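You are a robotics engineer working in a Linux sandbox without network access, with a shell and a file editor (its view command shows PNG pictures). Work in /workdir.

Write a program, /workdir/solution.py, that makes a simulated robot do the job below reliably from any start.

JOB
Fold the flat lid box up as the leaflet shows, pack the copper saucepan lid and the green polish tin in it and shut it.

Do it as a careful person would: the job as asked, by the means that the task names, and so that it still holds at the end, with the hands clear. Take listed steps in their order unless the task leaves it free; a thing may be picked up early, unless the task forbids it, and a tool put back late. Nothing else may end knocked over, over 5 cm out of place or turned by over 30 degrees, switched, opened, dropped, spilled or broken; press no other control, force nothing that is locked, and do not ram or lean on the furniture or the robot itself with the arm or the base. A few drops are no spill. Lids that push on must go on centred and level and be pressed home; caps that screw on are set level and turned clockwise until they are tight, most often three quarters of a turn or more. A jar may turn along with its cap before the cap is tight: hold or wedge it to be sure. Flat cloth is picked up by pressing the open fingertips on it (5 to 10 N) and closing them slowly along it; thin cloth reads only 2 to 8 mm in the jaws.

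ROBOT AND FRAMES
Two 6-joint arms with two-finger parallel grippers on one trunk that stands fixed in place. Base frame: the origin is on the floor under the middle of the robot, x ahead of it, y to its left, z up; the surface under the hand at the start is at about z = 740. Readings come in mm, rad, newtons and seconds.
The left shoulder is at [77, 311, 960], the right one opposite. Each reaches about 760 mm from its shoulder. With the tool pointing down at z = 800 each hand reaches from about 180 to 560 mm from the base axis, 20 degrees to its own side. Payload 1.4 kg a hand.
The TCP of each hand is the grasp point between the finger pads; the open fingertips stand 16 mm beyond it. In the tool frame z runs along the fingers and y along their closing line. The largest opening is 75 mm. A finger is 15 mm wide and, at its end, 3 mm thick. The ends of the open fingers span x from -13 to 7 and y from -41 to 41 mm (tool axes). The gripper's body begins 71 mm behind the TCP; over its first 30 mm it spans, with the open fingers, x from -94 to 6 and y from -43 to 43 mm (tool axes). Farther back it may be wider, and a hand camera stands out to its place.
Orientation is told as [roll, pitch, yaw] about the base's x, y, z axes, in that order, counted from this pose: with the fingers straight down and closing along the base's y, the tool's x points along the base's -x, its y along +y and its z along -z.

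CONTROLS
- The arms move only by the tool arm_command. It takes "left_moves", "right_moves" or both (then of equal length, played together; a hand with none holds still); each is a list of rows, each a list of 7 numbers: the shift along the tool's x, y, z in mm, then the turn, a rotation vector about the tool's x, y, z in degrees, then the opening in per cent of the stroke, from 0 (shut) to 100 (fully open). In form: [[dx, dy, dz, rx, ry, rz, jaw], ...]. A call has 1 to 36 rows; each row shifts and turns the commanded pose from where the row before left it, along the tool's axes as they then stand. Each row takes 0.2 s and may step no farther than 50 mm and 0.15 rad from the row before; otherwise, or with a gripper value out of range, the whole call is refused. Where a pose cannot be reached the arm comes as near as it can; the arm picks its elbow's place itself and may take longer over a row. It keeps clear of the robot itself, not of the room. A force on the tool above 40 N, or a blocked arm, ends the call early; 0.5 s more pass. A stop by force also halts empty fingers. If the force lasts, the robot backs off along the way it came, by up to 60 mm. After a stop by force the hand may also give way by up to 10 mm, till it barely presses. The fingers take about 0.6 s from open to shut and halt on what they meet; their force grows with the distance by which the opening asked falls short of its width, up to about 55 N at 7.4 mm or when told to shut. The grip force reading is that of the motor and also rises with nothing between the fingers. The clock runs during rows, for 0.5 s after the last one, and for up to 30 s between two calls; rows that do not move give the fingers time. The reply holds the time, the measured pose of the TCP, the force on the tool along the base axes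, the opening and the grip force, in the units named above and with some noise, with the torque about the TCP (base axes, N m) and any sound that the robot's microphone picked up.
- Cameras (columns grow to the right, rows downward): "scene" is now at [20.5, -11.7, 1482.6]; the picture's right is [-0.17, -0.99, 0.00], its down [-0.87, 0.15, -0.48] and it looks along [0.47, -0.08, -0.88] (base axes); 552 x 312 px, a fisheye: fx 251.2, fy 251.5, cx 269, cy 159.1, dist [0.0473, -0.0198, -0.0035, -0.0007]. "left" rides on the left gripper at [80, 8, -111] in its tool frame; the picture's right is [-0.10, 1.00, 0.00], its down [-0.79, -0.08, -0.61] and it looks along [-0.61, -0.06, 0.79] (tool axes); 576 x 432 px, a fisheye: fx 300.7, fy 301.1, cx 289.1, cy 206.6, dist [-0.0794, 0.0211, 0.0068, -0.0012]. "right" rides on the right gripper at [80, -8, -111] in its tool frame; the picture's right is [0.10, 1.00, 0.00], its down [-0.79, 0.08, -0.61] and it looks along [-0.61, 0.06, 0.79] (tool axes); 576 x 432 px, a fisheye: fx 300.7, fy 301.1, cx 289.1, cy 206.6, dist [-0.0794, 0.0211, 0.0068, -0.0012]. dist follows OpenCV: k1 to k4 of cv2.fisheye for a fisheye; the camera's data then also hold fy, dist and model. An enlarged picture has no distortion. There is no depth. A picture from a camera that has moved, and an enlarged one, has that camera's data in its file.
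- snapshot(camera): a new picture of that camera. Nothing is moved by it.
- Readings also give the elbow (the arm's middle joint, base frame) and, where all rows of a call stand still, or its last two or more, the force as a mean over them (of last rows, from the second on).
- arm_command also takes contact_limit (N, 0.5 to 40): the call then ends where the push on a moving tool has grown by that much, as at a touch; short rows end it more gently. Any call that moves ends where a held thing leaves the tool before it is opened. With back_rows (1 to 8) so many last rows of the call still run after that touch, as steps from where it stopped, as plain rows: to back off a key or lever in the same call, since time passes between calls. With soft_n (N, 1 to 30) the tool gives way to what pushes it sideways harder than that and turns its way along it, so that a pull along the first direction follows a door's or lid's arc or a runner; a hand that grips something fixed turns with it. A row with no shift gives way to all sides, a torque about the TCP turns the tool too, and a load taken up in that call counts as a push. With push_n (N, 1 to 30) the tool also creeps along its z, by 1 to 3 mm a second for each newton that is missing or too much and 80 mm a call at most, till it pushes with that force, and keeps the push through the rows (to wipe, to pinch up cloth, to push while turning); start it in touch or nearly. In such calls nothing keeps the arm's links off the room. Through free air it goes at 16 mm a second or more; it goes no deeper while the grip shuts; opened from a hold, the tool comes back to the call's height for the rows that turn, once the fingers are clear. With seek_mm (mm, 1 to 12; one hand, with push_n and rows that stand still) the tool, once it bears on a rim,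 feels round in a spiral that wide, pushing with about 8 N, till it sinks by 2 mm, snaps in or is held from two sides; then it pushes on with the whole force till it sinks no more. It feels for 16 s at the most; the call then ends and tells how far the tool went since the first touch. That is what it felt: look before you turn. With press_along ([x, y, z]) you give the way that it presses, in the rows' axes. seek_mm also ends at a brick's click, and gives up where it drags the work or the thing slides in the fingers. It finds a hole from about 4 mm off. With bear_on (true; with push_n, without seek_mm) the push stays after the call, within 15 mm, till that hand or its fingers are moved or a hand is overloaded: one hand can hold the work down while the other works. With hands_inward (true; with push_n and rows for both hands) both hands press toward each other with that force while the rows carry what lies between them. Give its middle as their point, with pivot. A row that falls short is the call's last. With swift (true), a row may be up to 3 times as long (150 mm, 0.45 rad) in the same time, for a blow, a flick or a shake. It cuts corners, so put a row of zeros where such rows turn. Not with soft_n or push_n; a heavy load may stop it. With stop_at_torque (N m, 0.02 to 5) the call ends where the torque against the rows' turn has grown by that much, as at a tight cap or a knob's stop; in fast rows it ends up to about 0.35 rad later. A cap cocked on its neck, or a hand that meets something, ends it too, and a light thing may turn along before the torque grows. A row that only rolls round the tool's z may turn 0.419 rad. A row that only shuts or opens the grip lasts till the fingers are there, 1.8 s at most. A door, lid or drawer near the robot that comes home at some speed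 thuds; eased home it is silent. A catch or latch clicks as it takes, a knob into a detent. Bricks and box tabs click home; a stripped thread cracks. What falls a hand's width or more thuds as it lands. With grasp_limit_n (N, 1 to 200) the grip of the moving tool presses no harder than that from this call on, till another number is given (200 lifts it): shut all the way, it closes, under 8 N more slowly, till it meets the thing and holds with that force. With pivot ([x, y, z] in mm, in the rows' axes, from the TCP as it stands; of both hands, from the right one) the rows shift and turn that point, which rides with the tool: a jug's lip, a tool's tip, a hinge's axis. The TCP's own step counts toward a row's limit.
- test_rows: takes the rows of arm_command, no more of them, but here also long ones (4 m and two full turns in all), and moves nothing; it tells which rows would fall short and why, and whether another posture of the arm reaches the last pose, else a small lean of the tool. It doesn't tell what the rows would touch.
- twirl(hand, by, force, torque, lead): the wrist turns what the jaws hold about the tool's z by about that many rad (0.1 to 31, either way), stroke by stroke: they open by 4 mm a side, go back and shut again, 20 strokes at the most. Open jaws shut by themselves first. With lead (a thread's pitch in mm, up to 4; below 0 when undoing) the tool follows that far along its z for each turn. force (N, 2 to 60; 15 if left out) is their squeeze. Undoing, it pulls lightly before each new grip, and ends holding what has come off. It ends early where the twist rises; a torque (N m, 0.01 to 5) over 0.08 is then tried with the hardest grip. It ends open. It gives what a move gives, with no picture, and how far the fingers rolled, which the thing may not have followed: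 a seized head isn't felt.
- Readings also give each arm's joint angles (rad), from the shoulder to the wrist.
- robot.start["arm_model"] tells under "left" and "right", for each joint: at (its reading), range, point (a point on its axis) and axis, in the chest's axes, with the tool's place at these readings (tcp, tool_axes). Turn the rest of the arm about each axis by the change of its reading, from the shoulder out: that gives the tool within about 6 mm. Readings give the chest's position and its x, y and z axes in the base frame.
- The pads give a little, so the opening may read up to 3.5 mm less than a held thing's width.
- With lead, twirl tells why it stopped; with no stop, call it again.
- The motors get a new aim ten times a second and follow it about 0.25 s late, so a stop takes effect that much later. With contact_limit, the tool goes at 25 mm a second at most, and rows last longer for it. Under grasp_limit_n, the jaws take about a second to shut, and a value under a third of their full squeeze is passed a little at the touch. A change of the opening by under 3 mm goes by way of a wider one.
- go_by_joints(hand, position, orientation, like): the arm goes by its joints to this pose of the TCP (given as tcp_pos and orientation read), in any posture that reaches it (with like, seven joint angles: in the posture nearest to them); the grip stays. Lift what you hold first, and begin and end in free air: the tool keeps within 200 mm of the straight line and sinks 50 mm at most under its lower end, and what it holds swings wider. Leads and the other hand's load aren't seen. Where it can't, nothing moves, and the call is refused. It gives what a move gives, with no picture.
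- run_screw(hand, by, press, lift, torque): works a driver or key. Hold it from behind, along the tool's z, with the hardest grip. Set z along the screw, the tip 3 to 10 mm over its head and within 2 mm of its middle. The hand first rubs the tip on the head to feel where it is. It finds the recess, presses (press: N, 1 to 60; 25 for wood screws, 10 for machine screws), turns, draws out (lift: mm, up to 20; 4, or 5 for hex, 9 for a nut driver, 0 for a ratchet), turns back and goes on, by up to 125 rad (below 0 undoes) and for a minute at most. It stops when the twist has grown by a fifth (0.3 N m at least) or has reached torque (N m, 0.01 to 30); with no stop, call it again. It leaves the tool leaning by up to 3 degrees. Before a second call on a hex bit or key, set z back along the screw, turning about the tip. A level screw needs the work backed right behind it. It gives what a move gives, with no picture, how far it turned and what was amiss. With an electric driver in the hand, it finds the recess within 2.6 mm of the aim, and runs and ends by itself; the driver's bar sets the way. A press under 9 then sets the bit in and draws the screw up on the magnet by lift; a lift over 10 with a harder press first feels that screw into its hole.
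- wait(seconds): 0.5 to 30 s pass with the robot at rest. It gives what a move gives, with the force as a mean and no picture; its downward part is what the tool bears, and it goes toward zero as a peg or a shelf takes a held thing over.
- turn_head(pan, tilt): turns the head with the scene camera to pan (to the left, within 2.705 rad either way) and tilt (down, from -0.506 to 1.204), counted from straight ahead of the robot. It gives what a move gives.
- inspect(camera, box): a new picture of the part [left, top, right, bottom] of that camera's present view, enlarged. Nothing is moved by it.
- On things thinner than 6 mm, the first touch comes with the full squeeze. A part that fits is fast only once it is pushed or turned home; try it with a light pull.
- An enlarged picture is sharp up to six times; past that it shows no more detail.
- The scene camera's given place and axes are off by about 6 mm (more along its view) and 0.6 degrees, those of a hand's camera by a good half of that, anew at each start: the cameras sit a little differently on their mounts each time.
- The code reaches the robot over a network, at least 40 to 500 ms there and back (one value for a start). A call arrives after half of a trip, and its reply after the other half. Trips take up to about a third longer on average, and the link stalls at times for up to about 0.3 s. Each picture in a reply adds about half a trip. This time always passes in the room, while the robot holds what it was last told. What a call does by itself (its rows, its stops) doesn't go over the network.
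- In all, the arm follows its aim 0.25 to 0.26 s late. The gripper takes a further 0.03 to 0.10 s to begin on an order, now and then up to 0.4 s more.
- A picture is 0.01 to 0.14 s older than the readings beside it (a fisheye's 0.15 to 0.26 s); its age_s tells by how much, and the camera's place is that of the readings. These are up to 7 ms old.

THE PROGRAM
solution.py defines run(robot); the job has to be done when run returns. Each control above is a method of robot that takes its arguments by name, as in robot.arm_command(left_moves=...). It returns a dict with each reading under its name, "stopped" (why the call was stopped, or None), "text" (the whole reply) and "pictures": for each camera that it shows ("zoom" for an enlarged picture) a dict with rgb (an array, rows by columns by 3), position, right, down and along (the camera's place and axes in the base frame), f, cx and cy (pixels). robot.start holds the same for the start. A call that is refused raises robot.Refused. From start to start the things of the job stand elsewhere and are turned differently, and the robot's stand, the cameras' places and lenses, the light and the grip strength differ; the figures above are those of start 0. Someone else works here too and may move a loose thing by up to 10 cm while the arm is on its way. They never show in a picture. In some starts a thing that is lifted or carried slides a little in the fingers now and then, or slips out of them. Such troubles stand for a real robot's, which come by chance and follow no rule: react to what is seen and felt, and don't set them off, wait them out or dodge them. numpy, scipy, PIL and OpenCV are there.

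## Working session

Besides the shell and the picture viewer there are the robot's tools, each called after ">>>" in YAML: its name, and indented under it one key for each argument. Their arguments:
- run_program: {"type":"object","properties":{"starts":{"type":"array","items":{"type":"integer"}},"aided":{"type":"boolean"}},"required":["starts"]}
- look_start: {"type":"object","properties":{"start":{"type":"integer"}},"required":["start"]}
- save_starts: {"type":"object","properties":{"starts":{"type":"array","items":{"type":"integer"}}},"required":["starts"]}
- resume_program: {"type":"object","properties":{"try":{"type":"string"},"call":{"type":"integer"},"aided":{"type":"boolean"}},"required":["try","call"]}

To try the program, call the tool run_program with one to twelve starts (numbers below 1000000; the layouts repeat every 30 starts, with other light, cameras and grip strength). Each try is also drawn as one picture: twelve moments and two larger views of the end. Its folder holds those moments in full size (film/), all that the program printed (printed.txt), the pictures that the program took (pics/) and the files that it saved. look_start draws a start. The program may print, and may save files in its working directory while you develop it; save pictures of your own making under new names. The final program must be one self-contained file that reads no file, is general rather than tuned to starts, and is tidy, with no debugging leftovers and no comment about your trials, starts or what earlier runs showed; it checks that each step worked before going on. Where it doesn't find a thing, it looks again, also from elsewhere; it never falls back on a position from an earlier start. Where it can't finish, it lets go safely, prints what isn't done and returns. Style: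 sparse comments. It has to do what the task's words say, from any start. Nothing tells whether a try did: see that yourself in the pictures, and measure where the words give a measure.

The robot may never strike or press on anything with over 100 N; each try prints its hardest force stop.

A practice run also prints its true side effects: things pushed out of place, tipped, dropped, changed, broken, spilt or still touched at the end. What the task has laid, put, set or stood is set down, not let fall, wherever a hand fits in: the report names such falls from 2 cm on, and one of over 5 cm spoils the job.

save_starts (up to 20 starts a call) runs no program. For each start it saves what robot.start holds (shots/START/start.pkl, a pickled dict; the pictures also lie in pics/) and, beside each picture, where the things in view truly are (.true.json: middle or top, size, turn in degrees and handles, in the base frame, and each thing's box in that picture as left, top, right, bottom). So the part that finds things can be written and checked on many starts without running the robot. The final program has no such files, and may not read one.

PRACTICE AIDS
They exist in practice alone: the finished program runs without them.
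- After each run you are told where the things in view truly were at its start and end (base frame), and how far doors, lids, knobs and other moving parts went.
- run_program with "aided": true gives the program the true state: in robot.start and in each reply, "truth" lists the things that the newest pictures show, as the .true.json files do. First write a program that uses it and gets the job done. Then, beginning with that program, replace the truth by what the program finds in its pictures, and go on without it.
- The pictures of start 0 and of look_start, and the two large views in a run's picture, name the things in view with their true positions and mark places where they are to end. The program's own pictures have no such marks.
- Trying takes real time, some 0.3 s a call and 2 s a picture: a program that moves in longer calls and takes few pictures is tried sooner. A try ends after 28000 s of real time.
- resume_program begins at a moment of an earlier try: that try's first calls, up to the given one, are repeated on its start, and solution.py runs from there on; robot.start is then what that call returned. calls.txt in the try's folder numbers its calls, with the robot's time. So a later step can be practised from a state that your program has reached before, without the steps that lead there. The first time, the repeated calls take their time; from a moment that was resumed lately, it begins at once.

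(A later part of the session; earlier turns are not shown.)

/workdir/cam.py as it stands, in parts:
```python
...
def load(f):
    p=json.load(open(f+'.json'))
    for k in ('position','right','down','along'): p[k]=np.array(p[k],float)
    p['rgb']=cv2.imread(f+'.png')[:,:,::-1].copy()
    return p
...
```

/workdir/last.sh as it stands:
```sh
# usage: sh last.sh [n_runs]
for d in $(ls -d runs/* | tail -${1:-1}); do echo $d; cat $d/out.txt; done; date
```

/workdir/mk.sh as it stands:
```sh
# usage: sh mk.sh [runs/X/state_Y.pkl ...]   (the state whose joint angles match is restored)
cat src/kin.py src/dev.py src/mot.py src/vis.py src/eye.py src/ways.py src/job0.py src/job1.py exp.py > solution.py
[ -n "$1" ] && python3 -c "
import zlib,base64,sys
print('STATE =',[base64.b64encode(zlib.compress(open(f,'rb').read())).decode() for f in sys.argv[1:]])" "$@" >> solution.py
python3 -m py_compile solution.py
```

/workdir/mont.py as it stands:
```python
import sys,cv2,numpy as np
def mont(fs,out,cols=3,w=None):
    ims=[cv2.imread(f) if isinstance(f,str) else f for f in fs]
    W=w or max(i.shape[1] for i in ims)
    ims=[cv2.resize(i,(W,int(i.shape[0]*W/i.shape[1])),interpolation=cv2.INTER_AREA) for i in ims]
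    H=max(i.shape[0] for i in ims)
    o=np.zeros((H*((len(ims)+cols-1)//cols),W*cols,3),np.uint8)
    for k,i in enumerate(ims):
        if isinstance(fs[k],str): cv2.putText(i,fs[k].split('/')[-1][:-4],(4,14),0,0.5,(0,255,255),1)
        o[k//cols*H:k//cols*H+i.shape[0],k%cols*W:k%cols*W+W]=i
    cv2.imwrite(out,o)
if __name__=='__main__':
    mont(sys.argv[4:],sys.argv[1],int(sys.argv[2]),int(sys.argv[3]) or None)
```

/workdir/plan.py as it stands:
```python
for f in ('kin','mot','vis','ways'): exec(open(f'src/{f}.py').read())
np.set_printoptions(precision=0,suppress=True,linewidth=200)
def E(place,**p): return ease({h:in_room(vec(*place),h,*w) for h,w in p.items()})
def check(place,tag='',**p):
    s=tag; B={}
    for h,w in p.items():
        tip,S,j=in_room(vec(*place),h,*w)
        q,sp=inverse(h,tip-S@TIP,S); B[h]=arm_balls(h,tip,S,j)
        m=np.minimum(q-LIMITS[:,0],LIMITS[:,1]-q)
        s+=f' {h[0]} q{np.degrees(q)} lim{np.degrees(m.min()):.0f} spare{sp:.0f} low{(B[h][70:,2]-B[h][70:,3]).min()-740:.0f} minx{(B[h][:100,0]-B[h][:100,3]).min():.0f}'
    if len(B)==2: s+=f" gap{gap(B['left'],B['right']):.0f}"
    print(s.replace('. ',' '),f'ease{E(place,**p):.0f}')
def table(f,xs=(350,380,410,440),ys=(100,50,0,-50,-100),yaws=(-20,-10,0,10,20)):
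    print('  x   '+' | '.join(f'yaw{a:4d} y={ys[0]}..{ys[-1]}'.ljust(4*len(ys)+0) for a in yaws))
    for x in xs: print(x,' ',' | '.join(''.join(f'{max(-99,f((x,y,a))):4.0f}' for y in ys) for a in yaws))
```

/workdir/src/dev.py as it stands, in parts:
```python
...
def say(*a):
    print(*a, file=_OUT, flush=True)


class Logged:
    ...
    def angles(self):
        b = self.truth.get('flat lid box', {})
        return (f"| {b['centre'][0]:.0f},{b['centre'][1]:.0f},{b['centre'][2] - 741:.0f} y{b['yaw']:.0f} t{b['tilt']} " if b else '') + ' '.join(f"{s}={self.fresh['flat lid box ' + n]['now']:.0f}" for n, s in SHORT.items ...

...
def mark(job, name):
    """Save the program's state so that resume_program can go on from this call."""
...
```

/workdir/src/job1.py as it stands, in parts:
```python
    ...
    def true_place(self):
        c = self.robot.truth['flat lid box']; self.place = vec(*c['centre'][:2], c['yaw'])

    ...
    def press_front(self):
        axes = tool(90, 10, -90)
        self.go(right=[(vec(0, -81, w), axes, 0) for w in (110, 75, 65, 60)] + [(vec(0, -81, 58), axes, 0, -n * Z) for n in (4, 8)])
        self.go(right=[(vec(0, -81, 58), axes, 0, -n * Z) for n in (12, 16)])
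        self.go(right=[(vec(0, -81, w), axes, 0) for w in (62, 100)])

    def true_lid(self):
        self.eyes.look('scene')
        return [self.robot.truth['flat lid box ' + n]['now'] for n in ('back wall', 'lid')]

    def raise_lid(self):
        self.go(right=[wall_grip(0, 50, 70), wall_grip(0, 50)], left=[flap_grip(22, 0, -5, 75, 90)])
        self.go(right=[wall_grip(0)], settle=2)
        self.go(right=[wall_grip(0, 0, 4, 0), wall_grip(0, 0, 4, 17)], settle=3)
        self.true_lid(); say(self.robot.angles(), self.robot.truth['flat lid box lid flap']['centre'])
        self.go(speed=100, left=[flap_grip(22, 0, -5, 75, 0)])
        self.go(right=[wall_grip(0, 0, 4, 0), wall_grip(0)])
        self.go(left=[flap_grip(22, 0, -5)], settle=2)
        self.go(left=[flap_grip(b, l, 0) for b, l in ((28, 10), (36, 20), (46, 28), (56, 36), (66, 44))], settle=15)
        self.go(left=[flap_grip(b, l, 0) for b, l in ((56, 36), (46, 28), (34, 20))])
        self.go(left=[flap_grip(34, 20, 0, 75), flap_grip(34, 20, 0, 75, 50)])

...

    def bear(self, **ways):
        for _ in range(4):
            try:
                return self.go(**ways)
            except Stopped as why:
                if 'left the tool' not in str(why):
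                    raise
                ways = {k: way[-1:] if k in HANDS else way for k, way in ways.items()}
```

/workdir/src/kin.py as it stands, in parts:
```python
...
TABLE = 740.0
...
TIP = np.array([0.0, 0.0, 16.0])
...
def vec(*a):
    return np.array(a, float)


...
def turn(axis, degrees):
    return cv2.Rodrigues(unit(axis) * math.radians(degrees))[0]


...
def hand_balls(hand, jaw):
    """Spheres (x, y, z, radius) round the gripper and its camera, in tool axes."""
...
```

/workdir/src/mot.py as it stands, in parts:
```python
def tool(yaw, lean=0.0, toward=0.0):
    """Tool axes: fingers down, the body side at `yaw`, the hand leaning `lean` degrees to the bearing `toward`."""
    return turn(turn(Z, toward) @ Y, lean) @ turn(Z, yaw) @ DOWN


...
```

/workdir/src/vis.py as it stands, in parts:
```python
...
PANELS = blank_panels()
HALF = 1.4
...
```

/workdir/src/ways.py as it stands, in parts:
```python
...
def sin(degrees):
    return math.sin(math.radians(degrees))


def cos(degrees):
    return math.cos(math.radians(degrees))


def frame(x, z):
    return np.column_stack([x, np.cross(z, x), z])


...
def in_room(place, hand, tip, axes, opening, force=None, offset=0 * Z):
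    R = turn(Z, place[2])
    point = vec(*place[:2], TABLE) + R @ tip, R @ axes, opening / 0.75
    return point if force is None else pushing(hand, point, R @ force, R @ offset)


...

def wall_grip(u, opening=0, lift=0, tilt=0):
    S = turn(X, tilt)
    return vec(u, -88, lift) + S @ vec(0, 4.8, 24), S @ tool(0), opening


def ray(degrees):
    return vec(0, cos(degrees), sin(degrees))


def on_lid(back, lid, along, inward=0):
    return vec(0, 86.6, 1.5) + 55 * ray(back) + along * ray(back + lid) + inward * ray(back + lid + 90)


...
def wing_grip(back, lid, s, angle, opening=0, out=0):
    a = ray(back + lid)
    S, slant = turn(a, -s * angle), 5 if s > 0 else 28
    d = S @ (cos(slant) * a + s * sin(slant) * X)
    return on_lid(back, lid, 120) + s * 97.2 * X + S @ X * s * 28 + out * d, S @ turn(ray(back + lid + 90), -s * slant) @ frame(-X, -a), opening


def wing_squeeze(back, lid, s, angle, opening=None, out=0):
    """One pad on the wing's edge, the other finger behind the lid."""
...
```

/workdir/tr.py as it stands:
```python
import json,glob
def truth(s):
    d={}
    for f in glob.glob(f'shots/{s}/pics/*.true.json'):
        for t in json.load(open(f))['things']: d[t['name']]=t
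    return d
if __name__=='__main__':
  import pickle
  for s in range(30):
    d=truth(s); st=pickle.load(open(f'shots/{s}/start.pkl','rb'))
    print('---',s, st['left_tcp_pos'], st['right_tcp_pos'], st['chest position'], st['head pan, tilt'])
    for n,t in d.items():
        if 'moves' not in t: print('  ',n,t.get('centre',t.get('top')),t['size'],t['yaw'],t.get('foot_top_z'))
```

View /workdir/runs/037_start21/film.png

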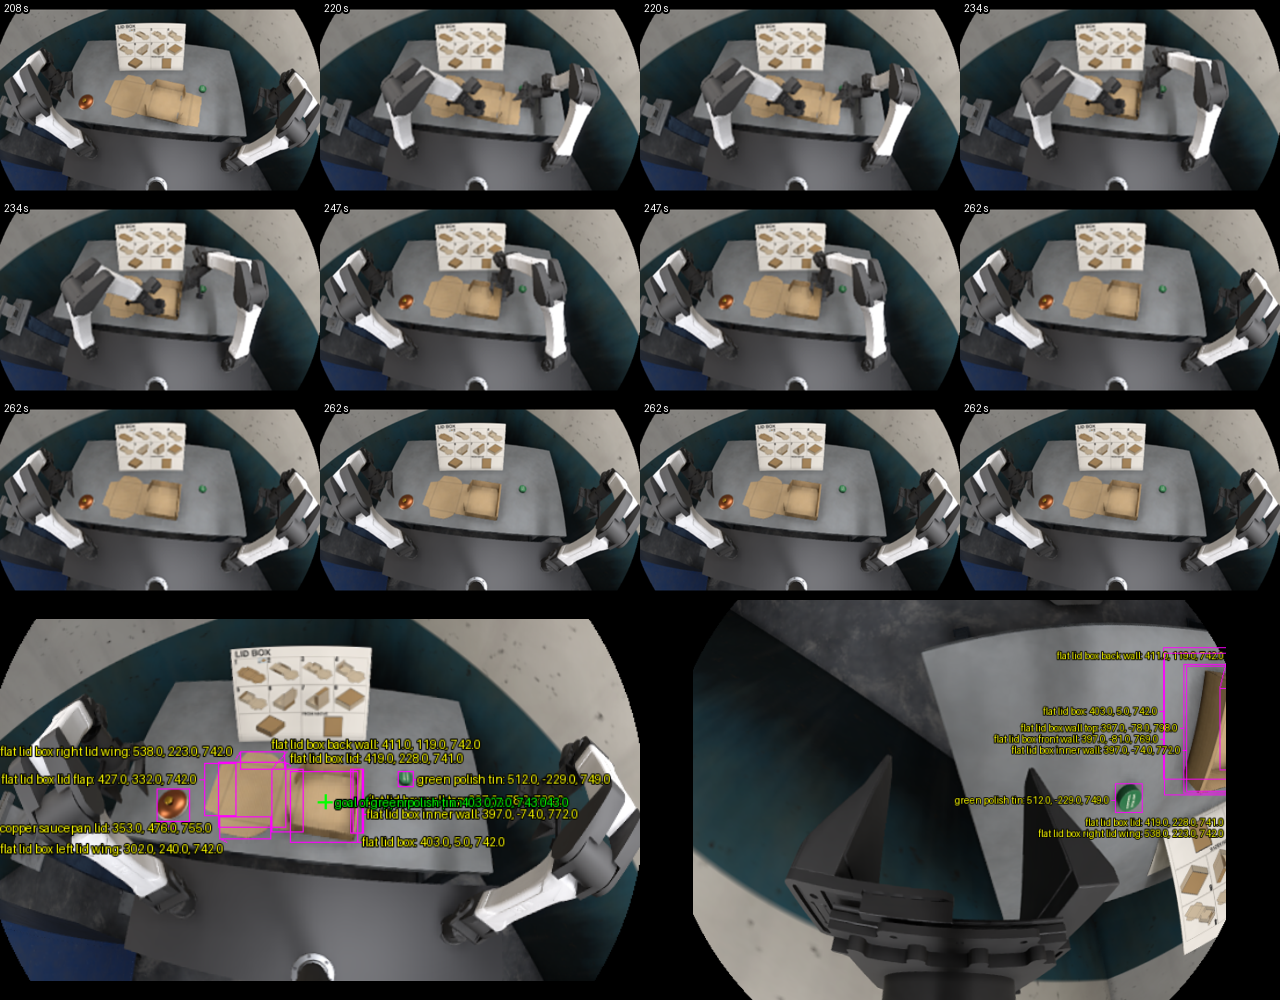

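View /workdir/runs/037_start21/pics/187_zoom.png

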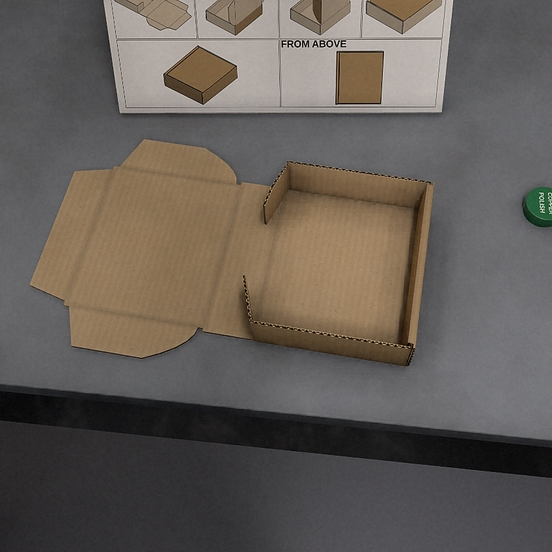

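```bash
cd /workdir && cat >> src/vis.py <<'EOF'


def panel_poses(place, angles):
    """For each panel, the turn and shift that take its flat mid-plane into the room."""
    poses = {}
    for name, (parent, crease, away, _) in PANELS.items():
        R, t = poses.get(parent) or (turn(Z, place[2]), vec(*place[:2], TABLE + HALF))
        S, crease = turn((away[1], -away[0], 0), angles.get(name, 0)), vec(*crease, 0)
        poses[name] = R @ S, t + R @ (crease - S @ crease)
    return poses
EOF
cat >> plan.py <<'EOF'
TRAY={'side+':90,'side-':90,'front ear+':90,'front ear-':90,'back ear+':72,'back ear-':72,'front':90,'top':90,'inner':90}
def polydist(P,poly):
    poly=np.array(poly,float); a=poly; b=np.roll(poly,-1,0); d=b-a
    r=P[:,None,:2]-a; t=np.clip((r*d).sum(-1)/(d*d).sum(-1),0,1)
    dist=np.linalg.norm(r-t[...,None]*d,axis=-1).min(1)
    inside=((d[:,0]*r[...,1]-d[:,1]*r[...,0])>=0).all(1)
    return np.hypot(np.where(inside,0,dist),P[:,2])
def clear(hand,w,ang,lim=6):
    tip,S,j=in_room(vec(0,0,0),hand,*w[:3]); B=hand_balls(hand,j); C=B[:,:3]@S.T+tip-S@TIP; out=[]
    for n,(R,t) in panel_poses(vec(0,0,0),{**TRAY,**ang}).items():
        d=polydist((C-t)@R,PANELS[n][3])-B[:,3]-1.4
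        for nm,sl in (('A',slice(0,35)),('B',slice(35,70)),('body',slice(70,94)),('cam',slice(94,101))):
            i=d[sl].argmin()+sl.start
            if d[i]<lim: out.append(f'{n}/{nm}(x{B[i,0]:.0f},z{B[i,2]:.0f}):{d[i]:.0f}')
    low=(C[:,2]-B[:,3]).min()-TABLE
    if low<lim: out.append(f'table:{low:.0f}')
    return ' '.join(out)
EOF
cat > f2.py <<'EOF'
exec(open('plan.py').read())
def flap_grip(back, lid, flap, slant, u, opening=0, out=0, cam=1):
    d = ray(back + lid + flap); S=turn(ray(back+lid+flap+90), slant)
    return on_lid(back, lid, 163.1) + 22*d + u*X + out * S@d, S@frame(-cam*X, -d), opening
def wg(lean): return vec(0,-83,24), tool(0,lean,180), 0
G=dict(xs=(350,390,430,470),ys=(100,50,0,-50,-100),yaws=(-10,0,10,20,30))
for sl in (25,45):
  print('flap slant',sl)
  table(lambda P: min(E(P,left=flap_grip(*k,sl,-40,*o),right=wg(0)) for k,o in (((51,0,0),(75,45)),((45,-5,60),()),((36,-10,112),()))),**G)
print('far wing'); table(lambda P: min(E(P,left=w,right=wg(0)) for w in (wing_grip(51,0,1,0,75,45),wing_grip(51,0,1,0),wing_grip(51,0,1,100),wing_squeeze(51,0,1,48,75,45))),**G)
print('near wing'); table(lambda P: min(E(P,left=w,right=wg(0)) for w in (wing_grip(51,0,-1,0,75,45),wing_grip(51,0,-1,0),wing_grip(51,0,-1,100),wing_squeeze(51,0,-1,48,75,45))),**G)
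EOF
python3 f2.py; python3 -c "
from tr import truth
for k,v in truth(21).items(): print(k,{a:b for a,b in v.items() if a not in('name','box')})" | cut -c1-260 | sed -n '1,4p;9,20p'
```

```text
flap slant 25
  x   yaw -10 y=100..-100  | yaw   0 y=100..-100  | yaw  10 y=100..-100  | yaw  20 y=100..-100  | yaw  30 y=100..-100 
350     24  37  37  37  37 |    6   6   6   6   6 |   -4  -4  -4  -4  -4 |   -4  -4  -4  -4  -5 |   -7  -5  -4  -4 -19
390     27  47  67  74  74 |   39  39  39  39  39 |   12  12  12  12  12 |   -3  -3  -3  -3  -7 |   -6  -4  -4  -5 -22
430     27  48  68  75  74 |   11  40  65  73  47 |   -5  23  46  37  14 |  -21   7  23  10 -10 |  -37  -8   8  -9 -28
470     -5  22  45  65  75 |  -21   6  29  49  48 |  -37 -10  13  33  12 |  -53 -26  -2   8 -15 |  -69 -41 -17 -14 -35
flap slant 45
  x   yaw -10 y=100..-100  | yaw   0 y=100..-100  | yaw  10 y=100..-100  | yaw  20 y=100..-100  | yaw  30 y=100..-100 
350     13  16  16  16  16 |  -29 -29 -29 -29 -29 |  -35 -35 -35 -35 -35 |  -35 -35 -35 -35 -35 |  -64 -73 -99 -95 -79
390     30  39  54  56  56 |   11  11  11  11  11 |  -28 -28 -28 -28 -28 |  -35 -35 -35 -35 -35 |  -35 -35 -35 -35 -35
430     27  56  69  77  68 |   11  40  51  51  51 |   -5  12  12  12  12 |  -21 -19 -19 -19 -19 |  -37 -35 -35 -35 -35
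470     -5  22  45  65  73 |  -21   6  29  49  58 |  -37 -10  13  33  48 |  -53 -26  -2  18  14 |  -69 -41 -17  -3 -23
far wing
  x   yaw -10 y=100..-100  | yaw   0 y=100..-100  | yaw  10 y=100..-100  | yaw  20 y=100..-100  | yaw  30 y=100..-100 
350    -57 -47 -40 -38 -40 |  -51 -27  -6  10  21 |   -0  18  35  50  63 |   27  44  61  78  93 |   23  56  80  81  68
390    -94 -85 -79 -77 -78 |  -47 -40 -33 -24 -15 |  -25   2  20  36  49 |   10  38  55  71  85 |   -6  25  52  76  70
430    -99 -99 -99 -99 -99 |  -83 -69 -60 -54 -52 |  -39 -32 -13  11  16 |  -21   7  33  54  71 |  -37  -8  18  40  58
470    -99 -99 -99 -99 -99 |  -99 -99 -98 -92 -91 |  -64 -48 -35 -26 -22 |  -53 -26  -2  18  33 |  -69 -41 -17   4  20
near wing
  x   yaw -10 y=100..-100  | yaw   0 y=100..-100  | yaw  10 y=100..-100  | yaw  20 y=100..-100  | yaw  30 y=100..-100 
350      6   6   6   6   3 |    6   6   6 -12 -34 |  -15 -15 -26 -54 -76 |  -23 -64 -78 -99 -99 |  -99 -99 -99 -99 -95
390      5  14  14  14  10 |    6   6   6  -4 -24 |    6   6 -17 -42 -63 |  -13 -30 -62 -87 -99 |  -99 -84 -99 -99 -99
430      0  14  28  33  16 |   10  10  10   2 -16 |   -5   6 -11 -33 -52 |  -21 -25 -52 -74 -92 |  -38 -71 -98 -99 -99
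470     -9   6  20  33  21 |  -21   6  25   7 -10 |  -37 -10  -7 -27 -44 |  -53 -26 -44 -65 -82 |  -69 -63 -86 -99 -99
flat lid box {'centre': [379.0, -1.0, 741.0], 'size': [203.0, 173.0, 3.0], 'yaw': -12.0, 'tilt': 0, 'foot_top_z': [740.0, 743.0]}
copper saucepan lid {'centre': [353.0, 476.0, 755.0], 'size': [110.0, 107.0, 30.0], 'yaw': -112.0, 'tilt': 0, 'foot_top_z': [740.0, 770.0]}
flat lid box inside {'top': [380.0, 1.0, 743.0], 'size': [176.0, 136.0], 'yaw': -12.0}
green polish tin {'centre': [512.0, -229.0, 749.0], 'size': [48.0, 48.0, 18.0], 'yaw': -179.0, 'tilt': 0, 'foot_top_z': [740.0, 758.0]}
flat lid box front wall {'centre': [357.0, -113.0, 741.0], 'moves': 'turns', 'axis': [-0.98, 0.2, 0.0], 'pivot': [362.0, -86.0, 741.0], 'now': -0.0, 'shut_open': [90.0, 0.0]}
flat lid box left front ear {'centre': [230.0, -85.0, 741.0], 'handles': [[237.0, -110.0, 741.0]], 'moves': 'turns', 'axis': [-0.98, 0.2, 0.0], 'pivot': [236.0, -56.0, 741.0], 'now': -0.0, 'shut_open': [90.0, 0.0]}
flat lid box right front ear {'centre': [483.0, -137.0, 741.0], 'handles': [[474.0, -158.0, 741.0]], 'moves': 'turns', 'axis': [-0.98, 0.2, 0.0], 'pivot': [490.0, -109.0, 741.0], 'now': -0.0, 'shut_open': [90.0, 0.0]}
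flat lid box lid {'centre': [424.0, 218.0, 741.0], 'moves': 'turns', 'axis': [0.98, -0.2, 0.0], 'pivot': [408.0, 138.0, 741.0], 'now': 0.0, 'shut_open': [90.0, 0.0]}
flat lid box left back ear {'centre': [276.0, 135.0, 741.0], 'handles': [[291.0, 155.0, 741.0]], 'moves': 'turns', 'axis': [0.98, -0.2, 0.0], 'pivot': [269.0, 107.0, 741.0], 'now': 0.0, 'shut_open': [90.0, 0.0]}
```

```bash
cd /workdir && python3 - <<'EOF'
import re
s=open('src/ways.py').read()
i=s.index('def flap_grip')
s=s[:i]+'''def flap_grip(back, lid, flap, opening=0, out=0, slant=25, u=-40):
    d, S = ray(back + lid + flap), turn(ray(back + lid + flap + 90), slant)
    return on_lid(back, lid, 163.1) + 22 * d + u * X + out * S @ d, S @ frame(-X, -d), opening


def wing_grip(back, lid, s, angle, opening=0, out=0):
    a = ray(back + lid)
    S, slant = turn(a, -s * angle), turn(ray(back + lid + 90), 14 if s > 0 else 22)
    axes = S @ slant @ frame(-X, -a)
    return on_lid(back, lid, 122) + s * 97.2 * X + S @ X * s * 28 - out * axes[:, 2], axes, opening


def wing_squeeze(back, lid, s, angle, opening=None, out=0):
    """One pad on the wing's edge, the other finger behind the lid."""
    a, n = ray(back + lid), ray(back + lid + 90)
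    roll = np.interp(angle, (55, 90, 150), (42, 35, 5))
    edge = on_lid(back, lid, 122 + out, 47 * sin(angle)) + s * (97.2 + 47 * cos(angle)) * X
    across = cos(roll) * n + s * sin(roll) * X
    width = min(75, (47 * sin(angle) + 3) / cos(roll) + (8 if s > 0 else 45) * math.tan(math.radians(roll)))
    axes = turn(a, s * roll) @ frame(-X, -a)
    return edge - width / 2 * across + 5 * axes[:, 0], axes, width if opening is None else opening
'''
open('src/ways.py','w').write(s)
EOF
cat > f2.py <<'EOF'
exec(open('plan.py').read())
G=dict(xs=(350,390,430,470),ys=(100,50,0,-50,-100),yaws=(-10,0,10,20))
def T(tag,ws,right=wall_grip(0)):
    print(tag); table(lambda P: min(E(P,left=w,right=right) for w in ws),**G)
T('flap low',[flap_grip(25,0,0,75,45),flap_grip(25,0,0)])
T('flap high',[flap_grip(85,10,0),flap_grip(60,5,0)])
T('far wing',[wing_grip(51,0,1,0,75,45),wing_grip(51,0,1,0),wing_grip(51,0,1,100)])
T('far sq',[wing_squeeze(51,0,1,48,75,45),wing_squeeze(51,0,1,90),wing_squeeze(51,0,1,150)])
T('near wing',[wing_grip(51,0,-1,0,75,45),wing_grip(51,0,-1,0),wing_grip(40,-5,-1,100)])
T('near sq',[wing_squeeze(51,0,-1,48,75,45),wing_squeeze(51,0,-1,90),wing_squeeze(51,0,-1,150)])
for s,n in ((1,'wing+'),(-1,'wing-')):
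    for a in (0,50,100,115): print(s,a,clear('left',wing_grip(51,0,s,a,3),{'back':51,n:a}))
    for a in (50,90,120,150): print('sq',s,a,round(wing_squeeze(51,0,s,a)[2]),clear('left',wing_squeeze(51,0,s,a),{'back':51,n:a}))
for a in (0,90,115): print(a,clear('left',flap_grip(45,0,a,3),{'back':45,'flap':a,'wing+':90,'wing-':90}))
EOF
python3 f2.py
```

```text
flap low
  x   yaw -10 y=100..-100  | yaw   0 y=100..-100  | yaw  10 y=100..-100  | yaw  20 y=100..-100 
350    -33  -6  20  45  43 |  -27 -27 -27 -27 -27 |  -35 -35 -35 -35 -35 |  -53 -53 -53 -53 -73
390    -42 -10  20  44  43 |   -4  13  13  13  13 |  -35 -35 -35 -35 -35 |  -53 -53 -47 -35 -37
430    -66 -17  18  43  43 |   -3  27  43  43  44 |  -17 -17 -17 -17 -17 |  -35 -35 -35 -35 -35
470    -68 -32  13  43  43 |  -21   6  29  43  46 |  -37 -10  13  23  23 |  -53 -35 -35 -35 -35
flap high
  x   yaw -10 y=100..-100  | yaw   0 y=100..-100  | yaw  10 y=100..-100  | yaw  20 y=100..-100 
350     62  58  54  47  39 |   57  53  46  38  25 |   48  42  34  24   9 |   36  29  20   8 -10
390     58  58  53  47  37 |   42  53  46  38  23 |   26  45  37  24   6 |   10  33  22   8 -15
430     27  56  54  47  27 |   11  40  47  36  17 |   -5  24  36  22  -3 |  -21   8  22   5 -37
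470     -5  22  46  34   5 |  -21   6  29  29 -12 |  -37 -10  13  14 -21 |  -53 -26  -2  -6 -30
far wing
  x   yaw -10 y=100..-100  | yaw   0 y=100..-100  | yaw  10 y=100..-100  | yaw  20 y=100..-100 
350    -31 -12   9  31  53 |  -14   8  34  59  77 |    5  32  62  78  85 |   26  59  79  88  90
390    -52 -25  -4  14  21 |  -10  11  34  57  76 |   11  36  62  78  84 |   10  40  67  82  88
430    -62 -51 -38 -24 -17 |  -20   6  28  45  47 |   -5  24  49  70  80 |  -21   8  33  54  71
470    -82 -69 -60 -56 -55 |  -46 -34  -2   8   8 |  -37 -10  13  33  48 |  -53 -26  -2  18  33
far sq
  x   yaw -10 y=100..-100  | yaw   0 y=100..-100  | yaw  10 y=100..-100  | yaw  20 y=100..-100 
350    -50 -38 -11   4  14 |   -1  17  33  47  60 |   27  44  61  77  91 |   39  64  82  89  89
390    -50 -39 -32 -23 -23 |  -34  -2  16  31  43 |   18  37  53  69  82 |   10  40  67  82  88
430    -86 -75 -66 -62 -61 |  -38 -31 -23  -3   5 |   -5  24  42  57  70 |  -21   8  33  54  71
470    -99 -99 -99 -99 -99 |  -70 -55 -44 -36 -33 |  -37 -10  13  31  36 |  -53 -26  -2  18  33
near wing
  x   yaw -10 y=100..-100  | yaw   0 y=100..-100  | yaw  10 y=100..-100  | yaw  20 y=100..-100 
350     19  19  19  19  19 |   19  19  19  19   9 |   -9  -9  -9  -9 -45 |  -22 -22 -22 -75 -99
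390     30  30  30  30  30 |   19  19  19  19  15 |   19  19  19   3 -33 |  -12 -12 -12 -57 -91
430     26  38  50  59  52 |   11  25  25  25  19 |   -5  19  19   6 -24 |  -21   8  -7 -46 -76
470     -5  22  41  52  54 |  -21   6  29  44  22 |  -37 -10  13   8 -18 |  -53 -26  -7 -39 -66
near sq
  x   yaw -10 y=100..-100  | yaw   0 y=100..-100  | yaw  10 y=100..-100  | yaw  20 y=100..-100 
350      8  20  36  52  68 |   19  33  52  52  52 |   25  30  30  30  30 |   23  23  23  23  23
390      5  19  33  49  64 |   22  37  54  73  82 |   26  44  44  44  44 |   10  30  30  30  30
430      0  14  28  42  56 |   11  37  54  71  86 |   -5  24  49  70  71 |  -21   8  33  40  40
470     -9   6  20  33  46 |  -21   6  29  49  63 |  -37 -10  13  33  48 |  -53 -26  -2  18  33
1 0 flap/cam(x88,z-121):4 wing+/A(x-7,z6):0 wing+/B(x-7,z13):0
1 50 wing+/A(x5,z13):0 wing+/B(x-1,z13):0
1 100 flap/A(x-5,z-57):-1 flap/body(x-5,z-76):-9 wing+/A(x2,z13):0 wing+/B(x-7,z13):0
1 115 lid/A(x-1,z-27):4 flap/A(x-5,z-57):-5 flap/body(x-5,z-76):-10 wing+/A(x-2,z-3):0 wing+/B(x-3,z6):0
sq 1 50 60 lid/B(x5,z13):-0 flap/B(x-1,z-27):2 flap/body(x-5,z-76):-3 wing+/A(x-4,z13):-1
sq 1 90 67 lid/B(x5,z13):-0 flap/B(x-1,z-27):2 flap/body(x-5,z-76):-7 wing+/A(x-4,z13):-1
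sq 1 120 49 lid/B(x5,z13):1 flap/B(x-1,z-27):2 flap/body(x-31,z-76):-8 wing+/A(x-4,z13):-1
sq 1 150 27 lid/B(x5,z13):1 flap/B(x-1,z-27):2 flap/body(x-5,z-76):-10 wing+/A(x-4,z13):-1
-1 0 flap/A(x-65,z-57):5 flap/B(x-65,z-57):5 wing-/A(x-15,z-3):0 wing-/B(x-1,z13):0
-1 50 flap/A(x-65,z-57):-6 wing-/A(x3,z-3):0 wing-/B(x-10,z6):0
-1 100 flap/A(x-48,z-42):-8 flap/body(x-57,z-76):5 wing-/A(x-3,z6):0 wing-/B(x-7,z13):0
-1 115 lid/A(x-33,z-27):5 flap/A(x-48,z-42):-11 flap/body(x-57,z-76):5 wing-/A(x-3,z6):0 wing-/B(x-7,z13):0
sq -1 50 75 lid/B(x-33,z-27):-2 flap/B(x-50,z-57):-12 flap/body(x-31,z-76):-10 wing-/A(x-4,z13):-1
sq -1 90 75 lid/B(x-33,z-27):-4 flap/B(x-50,z-57):-11 flap/body(x-31,z-76):-8 wing-/A(x-4,z13):-1
sq -1 120 63 flap/B(x-65,z-57):-4 flap/body(x-5,z-76):-10 wing-/A(x-4,z13):-1
sq -1 150 31 lid/B(x-33,z-27):3 flap/B(x-65,z-57):0 flap/body(x-31,z-76):-10 wing-/A(x-4,z13):-1
0 flap/A(x-7,z13):0 flap/B(x1,z6):0
90 flap/A(x-7,z6):0 flap/B(x-7,z13):0
115 flap/A(x-7,z13):0 flap/B(x-1,z13):0
```

```bash
cd /workdir
sed -i 's/def flap_grip(back, lid, flap, opening=0, out=0, slant=25, u=-40)/def flap_grip(back, lid, flap, opening=0, out=0, slant=20, u=30)/; s/turn(ray(back + lid + 90), 14 if s > 0 else 22)/turn(ray(back + lid + 90), 5 if s > 0 else 22)/; s/on_lid(back, lid, 122) + s \* 97.2 \* X + S @ X \* s \* 28/on_lid(back, lid, 126) + s * 97.2 * X + S @ X * s * 30/; s/on_lid(back, lid, 122 + out/on_lid(back, lid, 125 + out/' src/ways.py
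cat > f2.py <<'EOF'
exec(open('plan.py').read())
G=dict(xs=(370,400,430,460),ys=(60,30,0,-30,-60),yaws=(0,5,10,15))
def T(tag,ws,right=wall_grip(0)):
    print(tag); table(lambda P: min(E(P,left=w,right=right) for w in ws),**G)
L=(34,20)
T('flap low',[flap_grip(25,0,0,75,45),flap_grip(25,0,0)])
T('flap high',[flap_grip(60,40,-10)])
T('far wing',[wing_grip(*L,1,10,75,45),wing_grip(*L,1,10),wing_grip(*L,1,120)])
T('near wing',[wing_grip(*L,-1,0,75,45),wing_grip(*L,-1,0),wing_grip(24,10,-1,110)])
T('flap',[flap_grip(*L,0,75,45,30),flap_grip(22,8,112,0,0,30)])
P=(403,0,8)
for w in (flap_grip(60,40,-10),wing_grip(*L,1,120),wing_grip(24,10,-1,110),flap_grip(22,8,112,0,0,30)): check(P,'',left=w,right=wall_grip(0))
EOF
python3 f2.py
```

```text
flap low
  x   yaw   0 y=60..-60    | yaw   5 y=60..-60    | yaw  10 y=60..-60    | yaw  15 y=60..-60   
370      4  23  42  45  45 |   19  37  38  38  38 |    1   1   1   1   1 |  -32 -32 -32 -32 -32
400      3  23  45  45  45 |   22  42  45  45  45 |   31  31  31  31  31 |   -4  -4  -4  -4  -4
430     -0  22  45  45  45 |   24  42  45  45  45 |   18  34  45  45  46 |   10  26  26  26  26
460     -7  20  38  45  45 |    1  16  30  43  45 |   -7   8  22  35  45 |  -15   0  14  27  38
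flap high
  x   yaw   0 y=60..-60    | yaw   5 y=60..-60    | yaw  10 y=60..-60    | yaw  15 y=60..-60   
370     50  50  50  44  37 |   50  50  48  43  36 |   50  50  46  40  33 |   50  48  43  37  30
400     50  50  45  39  30 |   50  49  44  38  30 |   43  48  43  36  28 |   34  46  40  34  26
430     34  44  38  27  12 |   26  42  38  30  16 |   18  34  37  29  18 |   10  26  35  28  17
460      9  25  19   5  -9 |    1  16  23  10  -8 |   -7   8  22  14 -11 |  -15   0  14  17  -4
far wing
  x   yaw   0 y=60..-60    | yaw   5 y=60..-60    | yaw  10 y=60..-60    | yaw  15 y=60..-60   
370    -23 -10   2  14  26 |  -12   1  14  27  40 |   -1  13  27  41  54 |   11  26  41  55  69
400    -22 -10   1  13  22 |  -11   1  14  26  37 |    0  14  27  39  51 |   13  26  40  53  66
430    -25 -18 -13  -8  -6 |  -10   2  13  22  26 |    2  14  26  38  49 |   10  26  40  52  63
460    -53 -46 -41 -37 -34 |  -24 -17 -10  -6  -2 |   -7   8  21  26  30 |  -15   0  14  27  38
near wing
  x   yaw   0 y=60..-60    | yaw   5 y=60..-60    | yaw  10 y=60..-60    | yaw  15 y=60..-60   
370     18  18  18  18  18 |   18  18  18  18  15 |    4   4   4   4  -7 |  -16 -16 -16 -16 -36
400     18  18  18  18  18 |   18  18  18  18  16 |   18  18  18  17  -6 |   10  10  10  -6 -32
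430     23  23  23  23  23 |   18  18  18  18  16 |   18  18  18  15  -4 |   10  18  16  -6 -28
460      9  25  38  41  33 |    1  16  27  27  16 |   -7   8  19  14  -3 |  -15   0  13  -7 -26
flap
  x   yaw   0 y=60..-60    | yaw   5 y=60..-60    | yaw  10 y=60..-60    | yaw  15 y=60..-60   
370     68  65  64  63  64 |   59  59  59  59  59 |   43  43  43  43  41 |   28  28  28  28  26
400     59  67  65  63  63 |   51  64  63  64  63 |   43  59  64  61  44 |   34  51  57  42  27
430     34  50  65  64  63 |   26  42  57  63  64 |   18  34  49  62  45 |   10  26  41  43  27
460      9  25  38  51  61 |    1  16  30  43  53 |   -7   8  22  35  44 |  -15   0  14  27  25
 l q[-32  25  72  68  77 -38.] lim20 spare65 low178 minx303 r q[29 52 76 52 90 21.] lim36 spare75 low103 minx338 gap60 ease43
 l q[ -3  23  98  53 130 108.] lim10 spare133 low178 minx354 r q[29 52 76 52 90 21.] lim36 spare75 low103 minx338 gap182 ease21
 l q[ 13   6 139  47 124 -97.] lim21 spare279 low128 minx191 r q[29 52 76 52 90 21.] lim36 spare75 low103 minx338 gap255 ease43
 l q[-31  31 108  46  32 -27.] lim30 spare165 low119 minx271 r q[29 52 76 52 90 21.] lim36 spare75 low103 minx338 gap78 ease64
```

```bash
cd /workdir && python3 - <<'EOF'
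s=open('src/job1.py').read()
i=s.index('    def raise_lid'); j=s.index('    def bear')
s=s[:i]+'''    def carry(self, place):
        self.go(right=[wall_grip(0, 50, 70), wall_grip(0, 50)])
        self.go(right=[wall_grip(0)], settle=2)
        self.go(right=[wall_grip(0, 0, 3)])
        self.place = place
        self.go(speed=80, right=[wall_grip(0, 0, 3), wall_grip(0)])

    def raise_lid(self):
        self.go(left=[flap_grip(20, 0, 12, 75, 75)])
        self.go(right=[wall_grip(0, 0, 4, 0), wall_grip(0, 0, 4, 17)], settle=3)
        self.true_lid(); say(self.robot.angles(), self.robot.truth['flat lid box lid flap']['centre'])
        self.go(speed=100, left=[flap_grip(22, 0, 0, 75, 0)])
        self.go(right=[wall_grip(0, 0, 4, 0), wall_grip(0), wall_grip(0, press=10)])
        self.go(left=[flap_grip(22, 0, 0)], settle=2)
        self.go(left=[flap_grip(b, l, 0) for b, l in ((28, 10), (36, 20), (46, 28), (56, 36), (62, 42))], settle=15)
        self.true_lid(); say(self.robot.angles())
        self.go(left=[flap_grip(b, l, 0) for b, l in ((56, 36), (46, 28), (34, 20))])
        self.go(left=[flap_grip(34, 20, 0, 75), flap_grip(34, 20, 0, 75, 50)])

    def fold_wing(self, s):
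        lid = vec(*self.true_lid()); say(self.robot.angles())
        low = lid - (0 if s > 0 else 10)
        self.go(left=[wing_grip(*lid, s, 0, 75, 110), wing_grip(*lid, s, 0, 75)])
        self.go(left=[wing_grip(*lid, s, 0)], settle=2)
        self.go(left=[wing_grip(*(lid + (low - lid) * k), s, 120 * k) for k in (0.2, 0.4, 0.6, 0.8, 1)], settle=15)
        self.robot.snapshot(camera='left')
        self.go(left=[wing_grip(*lid, s, 90), wing_grip(*lid, s, 65), wing_grip(*lid, s, 65, 20), wing_grip(*lid, s, 65, 20, 50)])

    def squeeze_wing(self, s):
        lid = self.true_lid(); say(self.robot.angles())
        self.go(left=[wing_squeeze(*lid, s, 55, 75, 50), wing_squeeze(*lid, s, 55, 75)])
        self.robot.snapshot(camera='left')
        for a in ((65, 78, 90), (105, 120), (135, 150)):
            self.bear(speed=60, left=[wing_squeeze(*lid, s, k) for k in a])
        self.bear(left=[wing_squeeze(*lid, s, 150, 10)], settle=15)
        self.robot.snapshot(camera='left')
        self.bear(left=[wing_squeeze(*lid, s, 110, 75), wing_squeeze(*lid, s, 110, 75, 110)])
        self.true_lid(); say(self.robot.angles())

'''+s[j:]
open('src/job1.py','w').write(s)
s=open('src/ways.py').read()
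s=s.replace('def wall_grip(u, opening=0, lift=0, tilt=0):','def wall_grip(u, opening=0, lift=0, tilt=0, press=0):').replace('S @ tool(0), opening\n','S @ tool(0), opening, -press * Z\n')
open('src/ways.py','w').write(s)
EOF
cat > exp.py <<'EOF'


def go(job, a, robot):
    job.true_place()
    job.press_front()
    job.true_place()
    job.carry(vec(400, -15, 8))
    job.true_lid(); job.true_place()
    mark(job, 'carried')
    job.raise_lid()
    mark(job, 'raised')
    job.fold_wing(1)
    mark(job, 'wing')
    job.squeeze_wing(1)
EOF
sh mk.sh runs/037_start21/state_rolled.pkl
```

```text
(no output)
```

>>> resume_program:
  try: "037_start21"
  call: 150
  aided: true

```text
start 21: the program ran to its end; ended at 327 s after 35 calls; force stops 0; side effects: lid box front is still touched; lid box inner is still touched; picture: runs/038_start21/film.png
truly, at the start (base frame, mm): flat lid box middle [379.0, -1.0, 741.0], turned -12.0 degrees; copper saucepan lid middle [353.0, 476.0, 755.0], turned -112.0 degrees; flat lid box inside top [380.0, 1.0, 743.0], turned -12.0 degrees; green polish tin middle [512.0, -229.0, 749.0], turned -179.0 degrees; flat lid box inner wall middle [344.0, -173.0, 741.0], turned to -0.0 degrees (shut 90.0, open 0.0); flat lid box wall top middle [350.0, -143.0, 741.0], turned to -0.0 degrees (shut 90.0, open 0.0); flat lid box left lid wing middle [309.0, 245.0, 741.0], turned to 0.0 degrees (shut 90.0, open 0.0); flat lid box lid flap middle [445.0, 320.0, 741.0], turned to 0.0 degrees (shut 90.0, open 0.0); flat lid box front wall middle [357.0, -113.0, 741.0], turned to -0.0 degrees (shut 90.0, open 0.0); flat lid box left front ear middle [230.0, -85.0, 741.0], turned to -0.0 degrees (shut 90.0, open 0.0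); flat lid box right front ear middle [483.0, -137.0, 741.0], turned to -0.0 degrees (shut 90.0, open 0.0); flat lid box lid middle [424.0, 218.0, 741.0], turned to 0.0 degrees (shut 90.0, open 0.0); flat lid box left back ear middle [276.0, 135.0, 741.0], turned to 0.0 degrees (shut 90.0, open 0.0)
truly, at the end (base frame, mm): flat lid box middle [401.0, -20.0, 741.0], turned 9.0 degrees; copper saucepan lid middle [353.0, 476.0, 755.0], turned -112.0 degrees; flat lid box inside top [401.0, -18.0, 743.0], turned 9.0 degrees; green polish tin middle [512.0, -229.0, 749.0], turned -179.0 degrees; flat lid box inner wall middle [414.0, -99.0, 772.0], turned to 111.6 degrees (shut 90.0, open 0.0); flat lid box front wall middle [415.0, -105.0, 769.0], turned to 90.3 degrees (shut 90.0, open 0.0); flat lid box wall top middle [414.0, -102.0, 798.0], turned to 68.4 degrees (shut 90.0, open 0.0); flat lid box right front ear middle [487.0, -91.0, 770.0], turned to 89.9 degrees (shut 90.0, open 0.0); flat lid box left front ear middle [342.0, -114.0, 770.0], turned to 89.9 degrees (shut 90.0, open 0.0); flat lid box lid flap middle [355.0, 273.0, 844.0], turned to 0.8 degrees (shut 90.0, open 0.0); flat lid box right side middle [502.0, -4.0, 769.0], turned to 88.3 degrees (shut 90.0, open 0.0); flat lid box left side middle [300.0, -36.0, 769.0], turned to 88.3 degrees (shut 90.0, open 0.0); flat lid box right lid wing middle [474.0, 196.0, 805.0], turned to 66.6 degrees (shut 90.0, open 0.0); flat lid box right back ear middle [460.0, 82.0, 770.0], turned to 73.8 degrees (shut 90.0, open 0.0); flat lid box left back ear middle [313.0, 60.0, 770.0], turned to 71.0 degrees (shut 90.0, open 0.0); flat lid box lid middle [368.0, 187.0, 786.0], turned to 33.4 degrees (shut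 90.0, open 0.0)
truly, parts that move: flat lid box inner wall turns from 90 (shut) to 0 (open) degrees: -0 at the start, -0 to 112.4 on the way, 111.6 at the end; flat lid box wall top turns from 90 (shut) to 0 (open) degrees: -0 at the start, -0 to 88.2 on the way, 68.4 at the end; flat lid box left lid wing turns from 90 (shut) to 0 (open) degrees: 0 at the start, 0 to 0.6 on the way, 0.6 at the end; flat lid box lid flap turns from 90 (shut) to 0 (open) degrees: 0 at the start, -8.7 to 2.8 on the way, 0.8 at the end; flat lid box front wall turns from 90 (shut) to 0 (open) degrees: -0 at the start, -0 to 90.5 on the way, 90.3 at the end; flat lid box left front ear turns from 90 (shut) to 0 (open) degrees: -0 at the start, -0 to 90 on the way, 89.9 at the end; flat lid box right front ear turns from 90 (shut) to 0 (open) degrees: -0 at the start, -0 to 96 on the way, 89.9 at the end; flat lid box lid turns from 90 (shut) to 0 (open) degrees: 0 at the start, -1 to 90.9 on the way, 33.4 at the end
```

```bash
cd /workdir && sh last.sh
```

```text
runs/038_start21
152  r at [-2.1 -83.1 59.8] o0.0 g40 err [2 -0 7] F [1 1 13]  | 403,5,1 y-4 t0 S-=88 S+=88 FE-=90 FE+=90 BE-=70 BE+=74 FW=90 WT=70 IW=109
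153  r at [-2.7 -83.1 58.2] o0.0 g40 err [6 2 11] F [-2 -2 20]  |
154  r at [-1.3 -81.5 98.5] o0.0 g40 err [-1 -0 -2] F [1 0 -2]  |
155  r at [-0.4 -83.3 24.8] o50.0 g0 err [-0 -0 1] F [-5 -3 2]  |
156  r at [-1.8 -85 23.9] o8.4 g55 err [0 -1 -0] F [-4 -3 2]  | 405,6,2 BE+=73 IW=110
157  r at [-1.2 -84.4 24.9] o8.4 g55 err [-0 -1 -2] F [1 0 -2]  | 404,5,2
158  r at [-1.3 -84.8 25.5] o8.4 g55 err [0 -1 1] F [-1 -0 1]  | 403,-14,3 y7 t1
== MARK carried call 159 time 276.9 | 403,-14,3 y7 t1 S-=88 S+=88 FE-=90 FE+=90 BE-=70 BE+=73 FW=90 WT=70 IW=110
160  l at [12.6 369.1 125.4] o74.9 g0 err [2 -1 0] F [-2 -1 2]  | y8
161  r at [-1.8 -86.2 27.1] o8.4 g55 err [-1 -4 -1] F [6 0 -2]  | 405,-22,28 y7 t15 BW=-2
| 405,-22,28 y7 t15 S-=88 S+=88 FE-=90 FE+=90 BE-=70 BE+=73 FW=90 WT=70 IW=110 BW=-2 [369.0, 295.0, 841.0]
163  l at [31.4 316.3 92.1] o74.9 g0 err [2 -1 1] F [-2 -3 2]  |
164  r at [-1.2 -83.8 21.6] o8.4 g55 err [0 1 5] F [6 2 6]  | 405,-14,1 t0 LID=7
165  l at [30.2 307.9 90.7] o2.2 g55 err [2 -2 -1] F [1 1 -0]  | 405,-14,2 t1 LID=12 FL=-2
166  l at [28.1 53.9 230.1] o2.2 g55 err [4 4 0] F [-5 12 -13] gap16 | 407,4,18 t11 BE+=74 WT=75 IW=105 LID=91 FL=-9
| 407,4,18 y7 t11 S-=88 S+=88 FE-=90 FE+=90 BE+=74 FW=90 WT=75 IW=105 LID=91 FL=-9
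168  l at [29.5 231.9 181 ] o2.2 g55 err [1 1 -1] F [2 0 1]  | 403,-4,6 t4 WT=69 IW=111 LID=51 FL=-5
169  l at [13.6 259.5 219.1] o75.0 g0 err [3 -0 -1] F [1 -1 -4]  | 404,-5,3 t2 BE-=71 WT=68 IW=112 BW=-2 LID=41
== MARK raised call 169 time 298.0 | 404,-5,3 y7 t2 S-=88 S+=88 FE-=90 FE+=90 BE-=71 BE+=74 FW=90 WT=68 IW=112 BW=-2 LID=41
| 404,-5,3 y7 t2 S-=88 S+=88 FE-=90 FE+=90 BE-=71 BE+=74 FW=90 WT=68 IW=112 BW=-2 LID=41
171  l at [129.9 230.5 84 ] o75.0 g0 err [3 -2 3] F [-0 -0 2]  | 403,-8,2 t1
172  l at [129.8 230.7 81.4] o2.2 g56 err [3 -2 1] F [-4 -1 -0]  | LID=40
173  l at [81.9 214.7 101 ] o2.2 g55 err [0 -3 0] F [3 -0 -1]  | 403,-10,1 W+=118
175  l at [108.4 256.1 128.9] o20.2 g0 err [1 -2 -1] F [-1 -1 -2]  | BE-=71 BW=-2 LID=38 W+=66
== MARK wing call 175 time 313.0 | 403,-10,1 y7 t1 S-=88 S+=88 FE-=90 BE-=71 BE+=74 FW=90 WT=68 IW=112 BW=-2 LID=38 W+=66
| 403,-10,1 y7 t1 S-=88 S+=88 FE-=90 BE-=71 BE+=74 FW=90 WT=68 IW=112 BW=-2 LID=38 W+=66
177  l at [100.8 232.4 91.3] o74.9 g0 err [3 2 3] F [3 6 4]  | 404,-13,1 t0 LID=36
179  l at [90.6 232.1 93.1] o65.9 g0 err [7 1 2] F [8 5 -0]  | 402,-19,0 y9 FE+=90 W+=72
180  l at [80.9 233.9 91.8] o51.8 g19 err [9 -1 3] F [-1 2 3]  | 401,-20,1 LID=34 W+=97 FL=3
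181  l at [72.2 237.4 87.6] o43.6 g54 err [11 -3 6] F [6 5 5]  | LID=33 W+=115 FL=2
182  l at [72 237.4 87.5] o43.6 g54 err [11 -3 6] F [3 4 4]  |
184  l at [84.6 319 157.3] o75.0 g0 err [6 -3 2] F [-5 -2 1]  | 401,-20,0 BE-=71 W+=67
| 401,-20,0 y9 t0 S-=88 S+=88 FE-=90 FE+=90 BE-=71 BE+=74 FW=90 WT=68 IW=112 LID=33 W+=67
== MARK end call 185 time 326.5 | 401,-20,0 y9 t0 S-=88 S+=88 FE-=90 FE+=90 BE-=71 BE+=74 FW=90 WT=68 IW=112 LID=33 W+=67
real time 109.16845607757568 calls 185
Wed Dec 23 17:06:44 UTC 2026
```

```bash
cd /workdir && python3 - <<'EOF'
import pickle,glob
for f in sorted(glob.glob('runs/*/log.pkl')):
    try: L=pickle.load(open(f,'rb'))
    except Exception as e: continue
    for i,(n,kw,r) in enumerate(L):
        t=r['text']
        for w in ('click','sound','thud','heard','microph','crack'):
            if w in t: print(f,i,n,[l[:150] for l in t.split('\n') if w in l]); break
L=pickle.load(open('runs/038_start21/log.pkl','rb'))
print(L[2][2]['text'][:1500]); print(L[2][2].keys())
EOF
cat runs/038_start21/printed.txt | tail -5; ls runs/038_start21/pics/*.png; python3 mont.py pics/a.png 3 576 runs/038_start21/pics/*left.png runs/037_start21/pics/181_right.png
```

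```text
time: 268.5
left_tcp_pos: [270.1, 476.1, 945.2]
left_orientation: [0.012, -0.042, 0.421]
left_ft_force: [0.1, -0.9, -0.6]
left_moment: [-0.01, -0.02, -0.02]
left_opening: 74.9
left_gripper_force: 0.1
left_joint angles: [-0.658, 0.138, 0.0, 1.81, 1.15, 1.573, -0.237]
left_elbow: [104.0, 334.1, 1221.8]
right_tcp_pos: [392.9, -72.0, 815.6]
right_orientation: [-0.026, -0.202, 1.489]
right_ft_force: [-2.6, -1.9, 20.5]
right_moment: [-0.03, 0.08, 0.02]
right_opening: 0.0
right_gripper_force: 39.8
right_joint angles: [0.625, 0.609, 0.0, 1.681, 0.7, 1.435, -0.85]
right_elbow: [198.9, -200.0, 1177.0]
right joints allow a turn about the tool's z of: [2.967, -1.222]
chest position: [-0.2, 0.1, 960.1]
chest axes: [[1.0, 0.0, 0.0003], [0.0, 1.0, -0.0001], [-0.0003, 0.0001, 1.0]]
head pan, tilt: [0.101, 1.101]
dict_keys(['stopped', 'text', 'time', 'left_tcp_pos', 'left_orientation', 'left_ft_force', 'left_moment', 'left_opening', 'left_gripper_force', 'left_joint angles', 'left_elbow', 'right_tcp_pos', 'right_orientation', 'right_ft_force', 'right_moment', 'right_opening', 'right_gripper_force', 'right_joint angles', 'right_elbow', "right joints allow a turn about the tool's z of", 'chest position', 'chest axes', 'head pan, tilt', 'truth', 'pictures'])
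runs/038_start21/pics/188_zoom.png
runs/038_start21/pics/198_scene.png
runs/038_start21/pics/201_scene.png
runs/038_start21/pics/206_scene.png
runs/038_start21/pics/209_scene.png
runs/038_start21/pics/213_left.png
runs/038_start21/pics/215_scene.png
runs/038_start21/pics/217_left.png
runs/038_start21/pics/222_left.png
runs/038_start21/pics/224_scene.png
```

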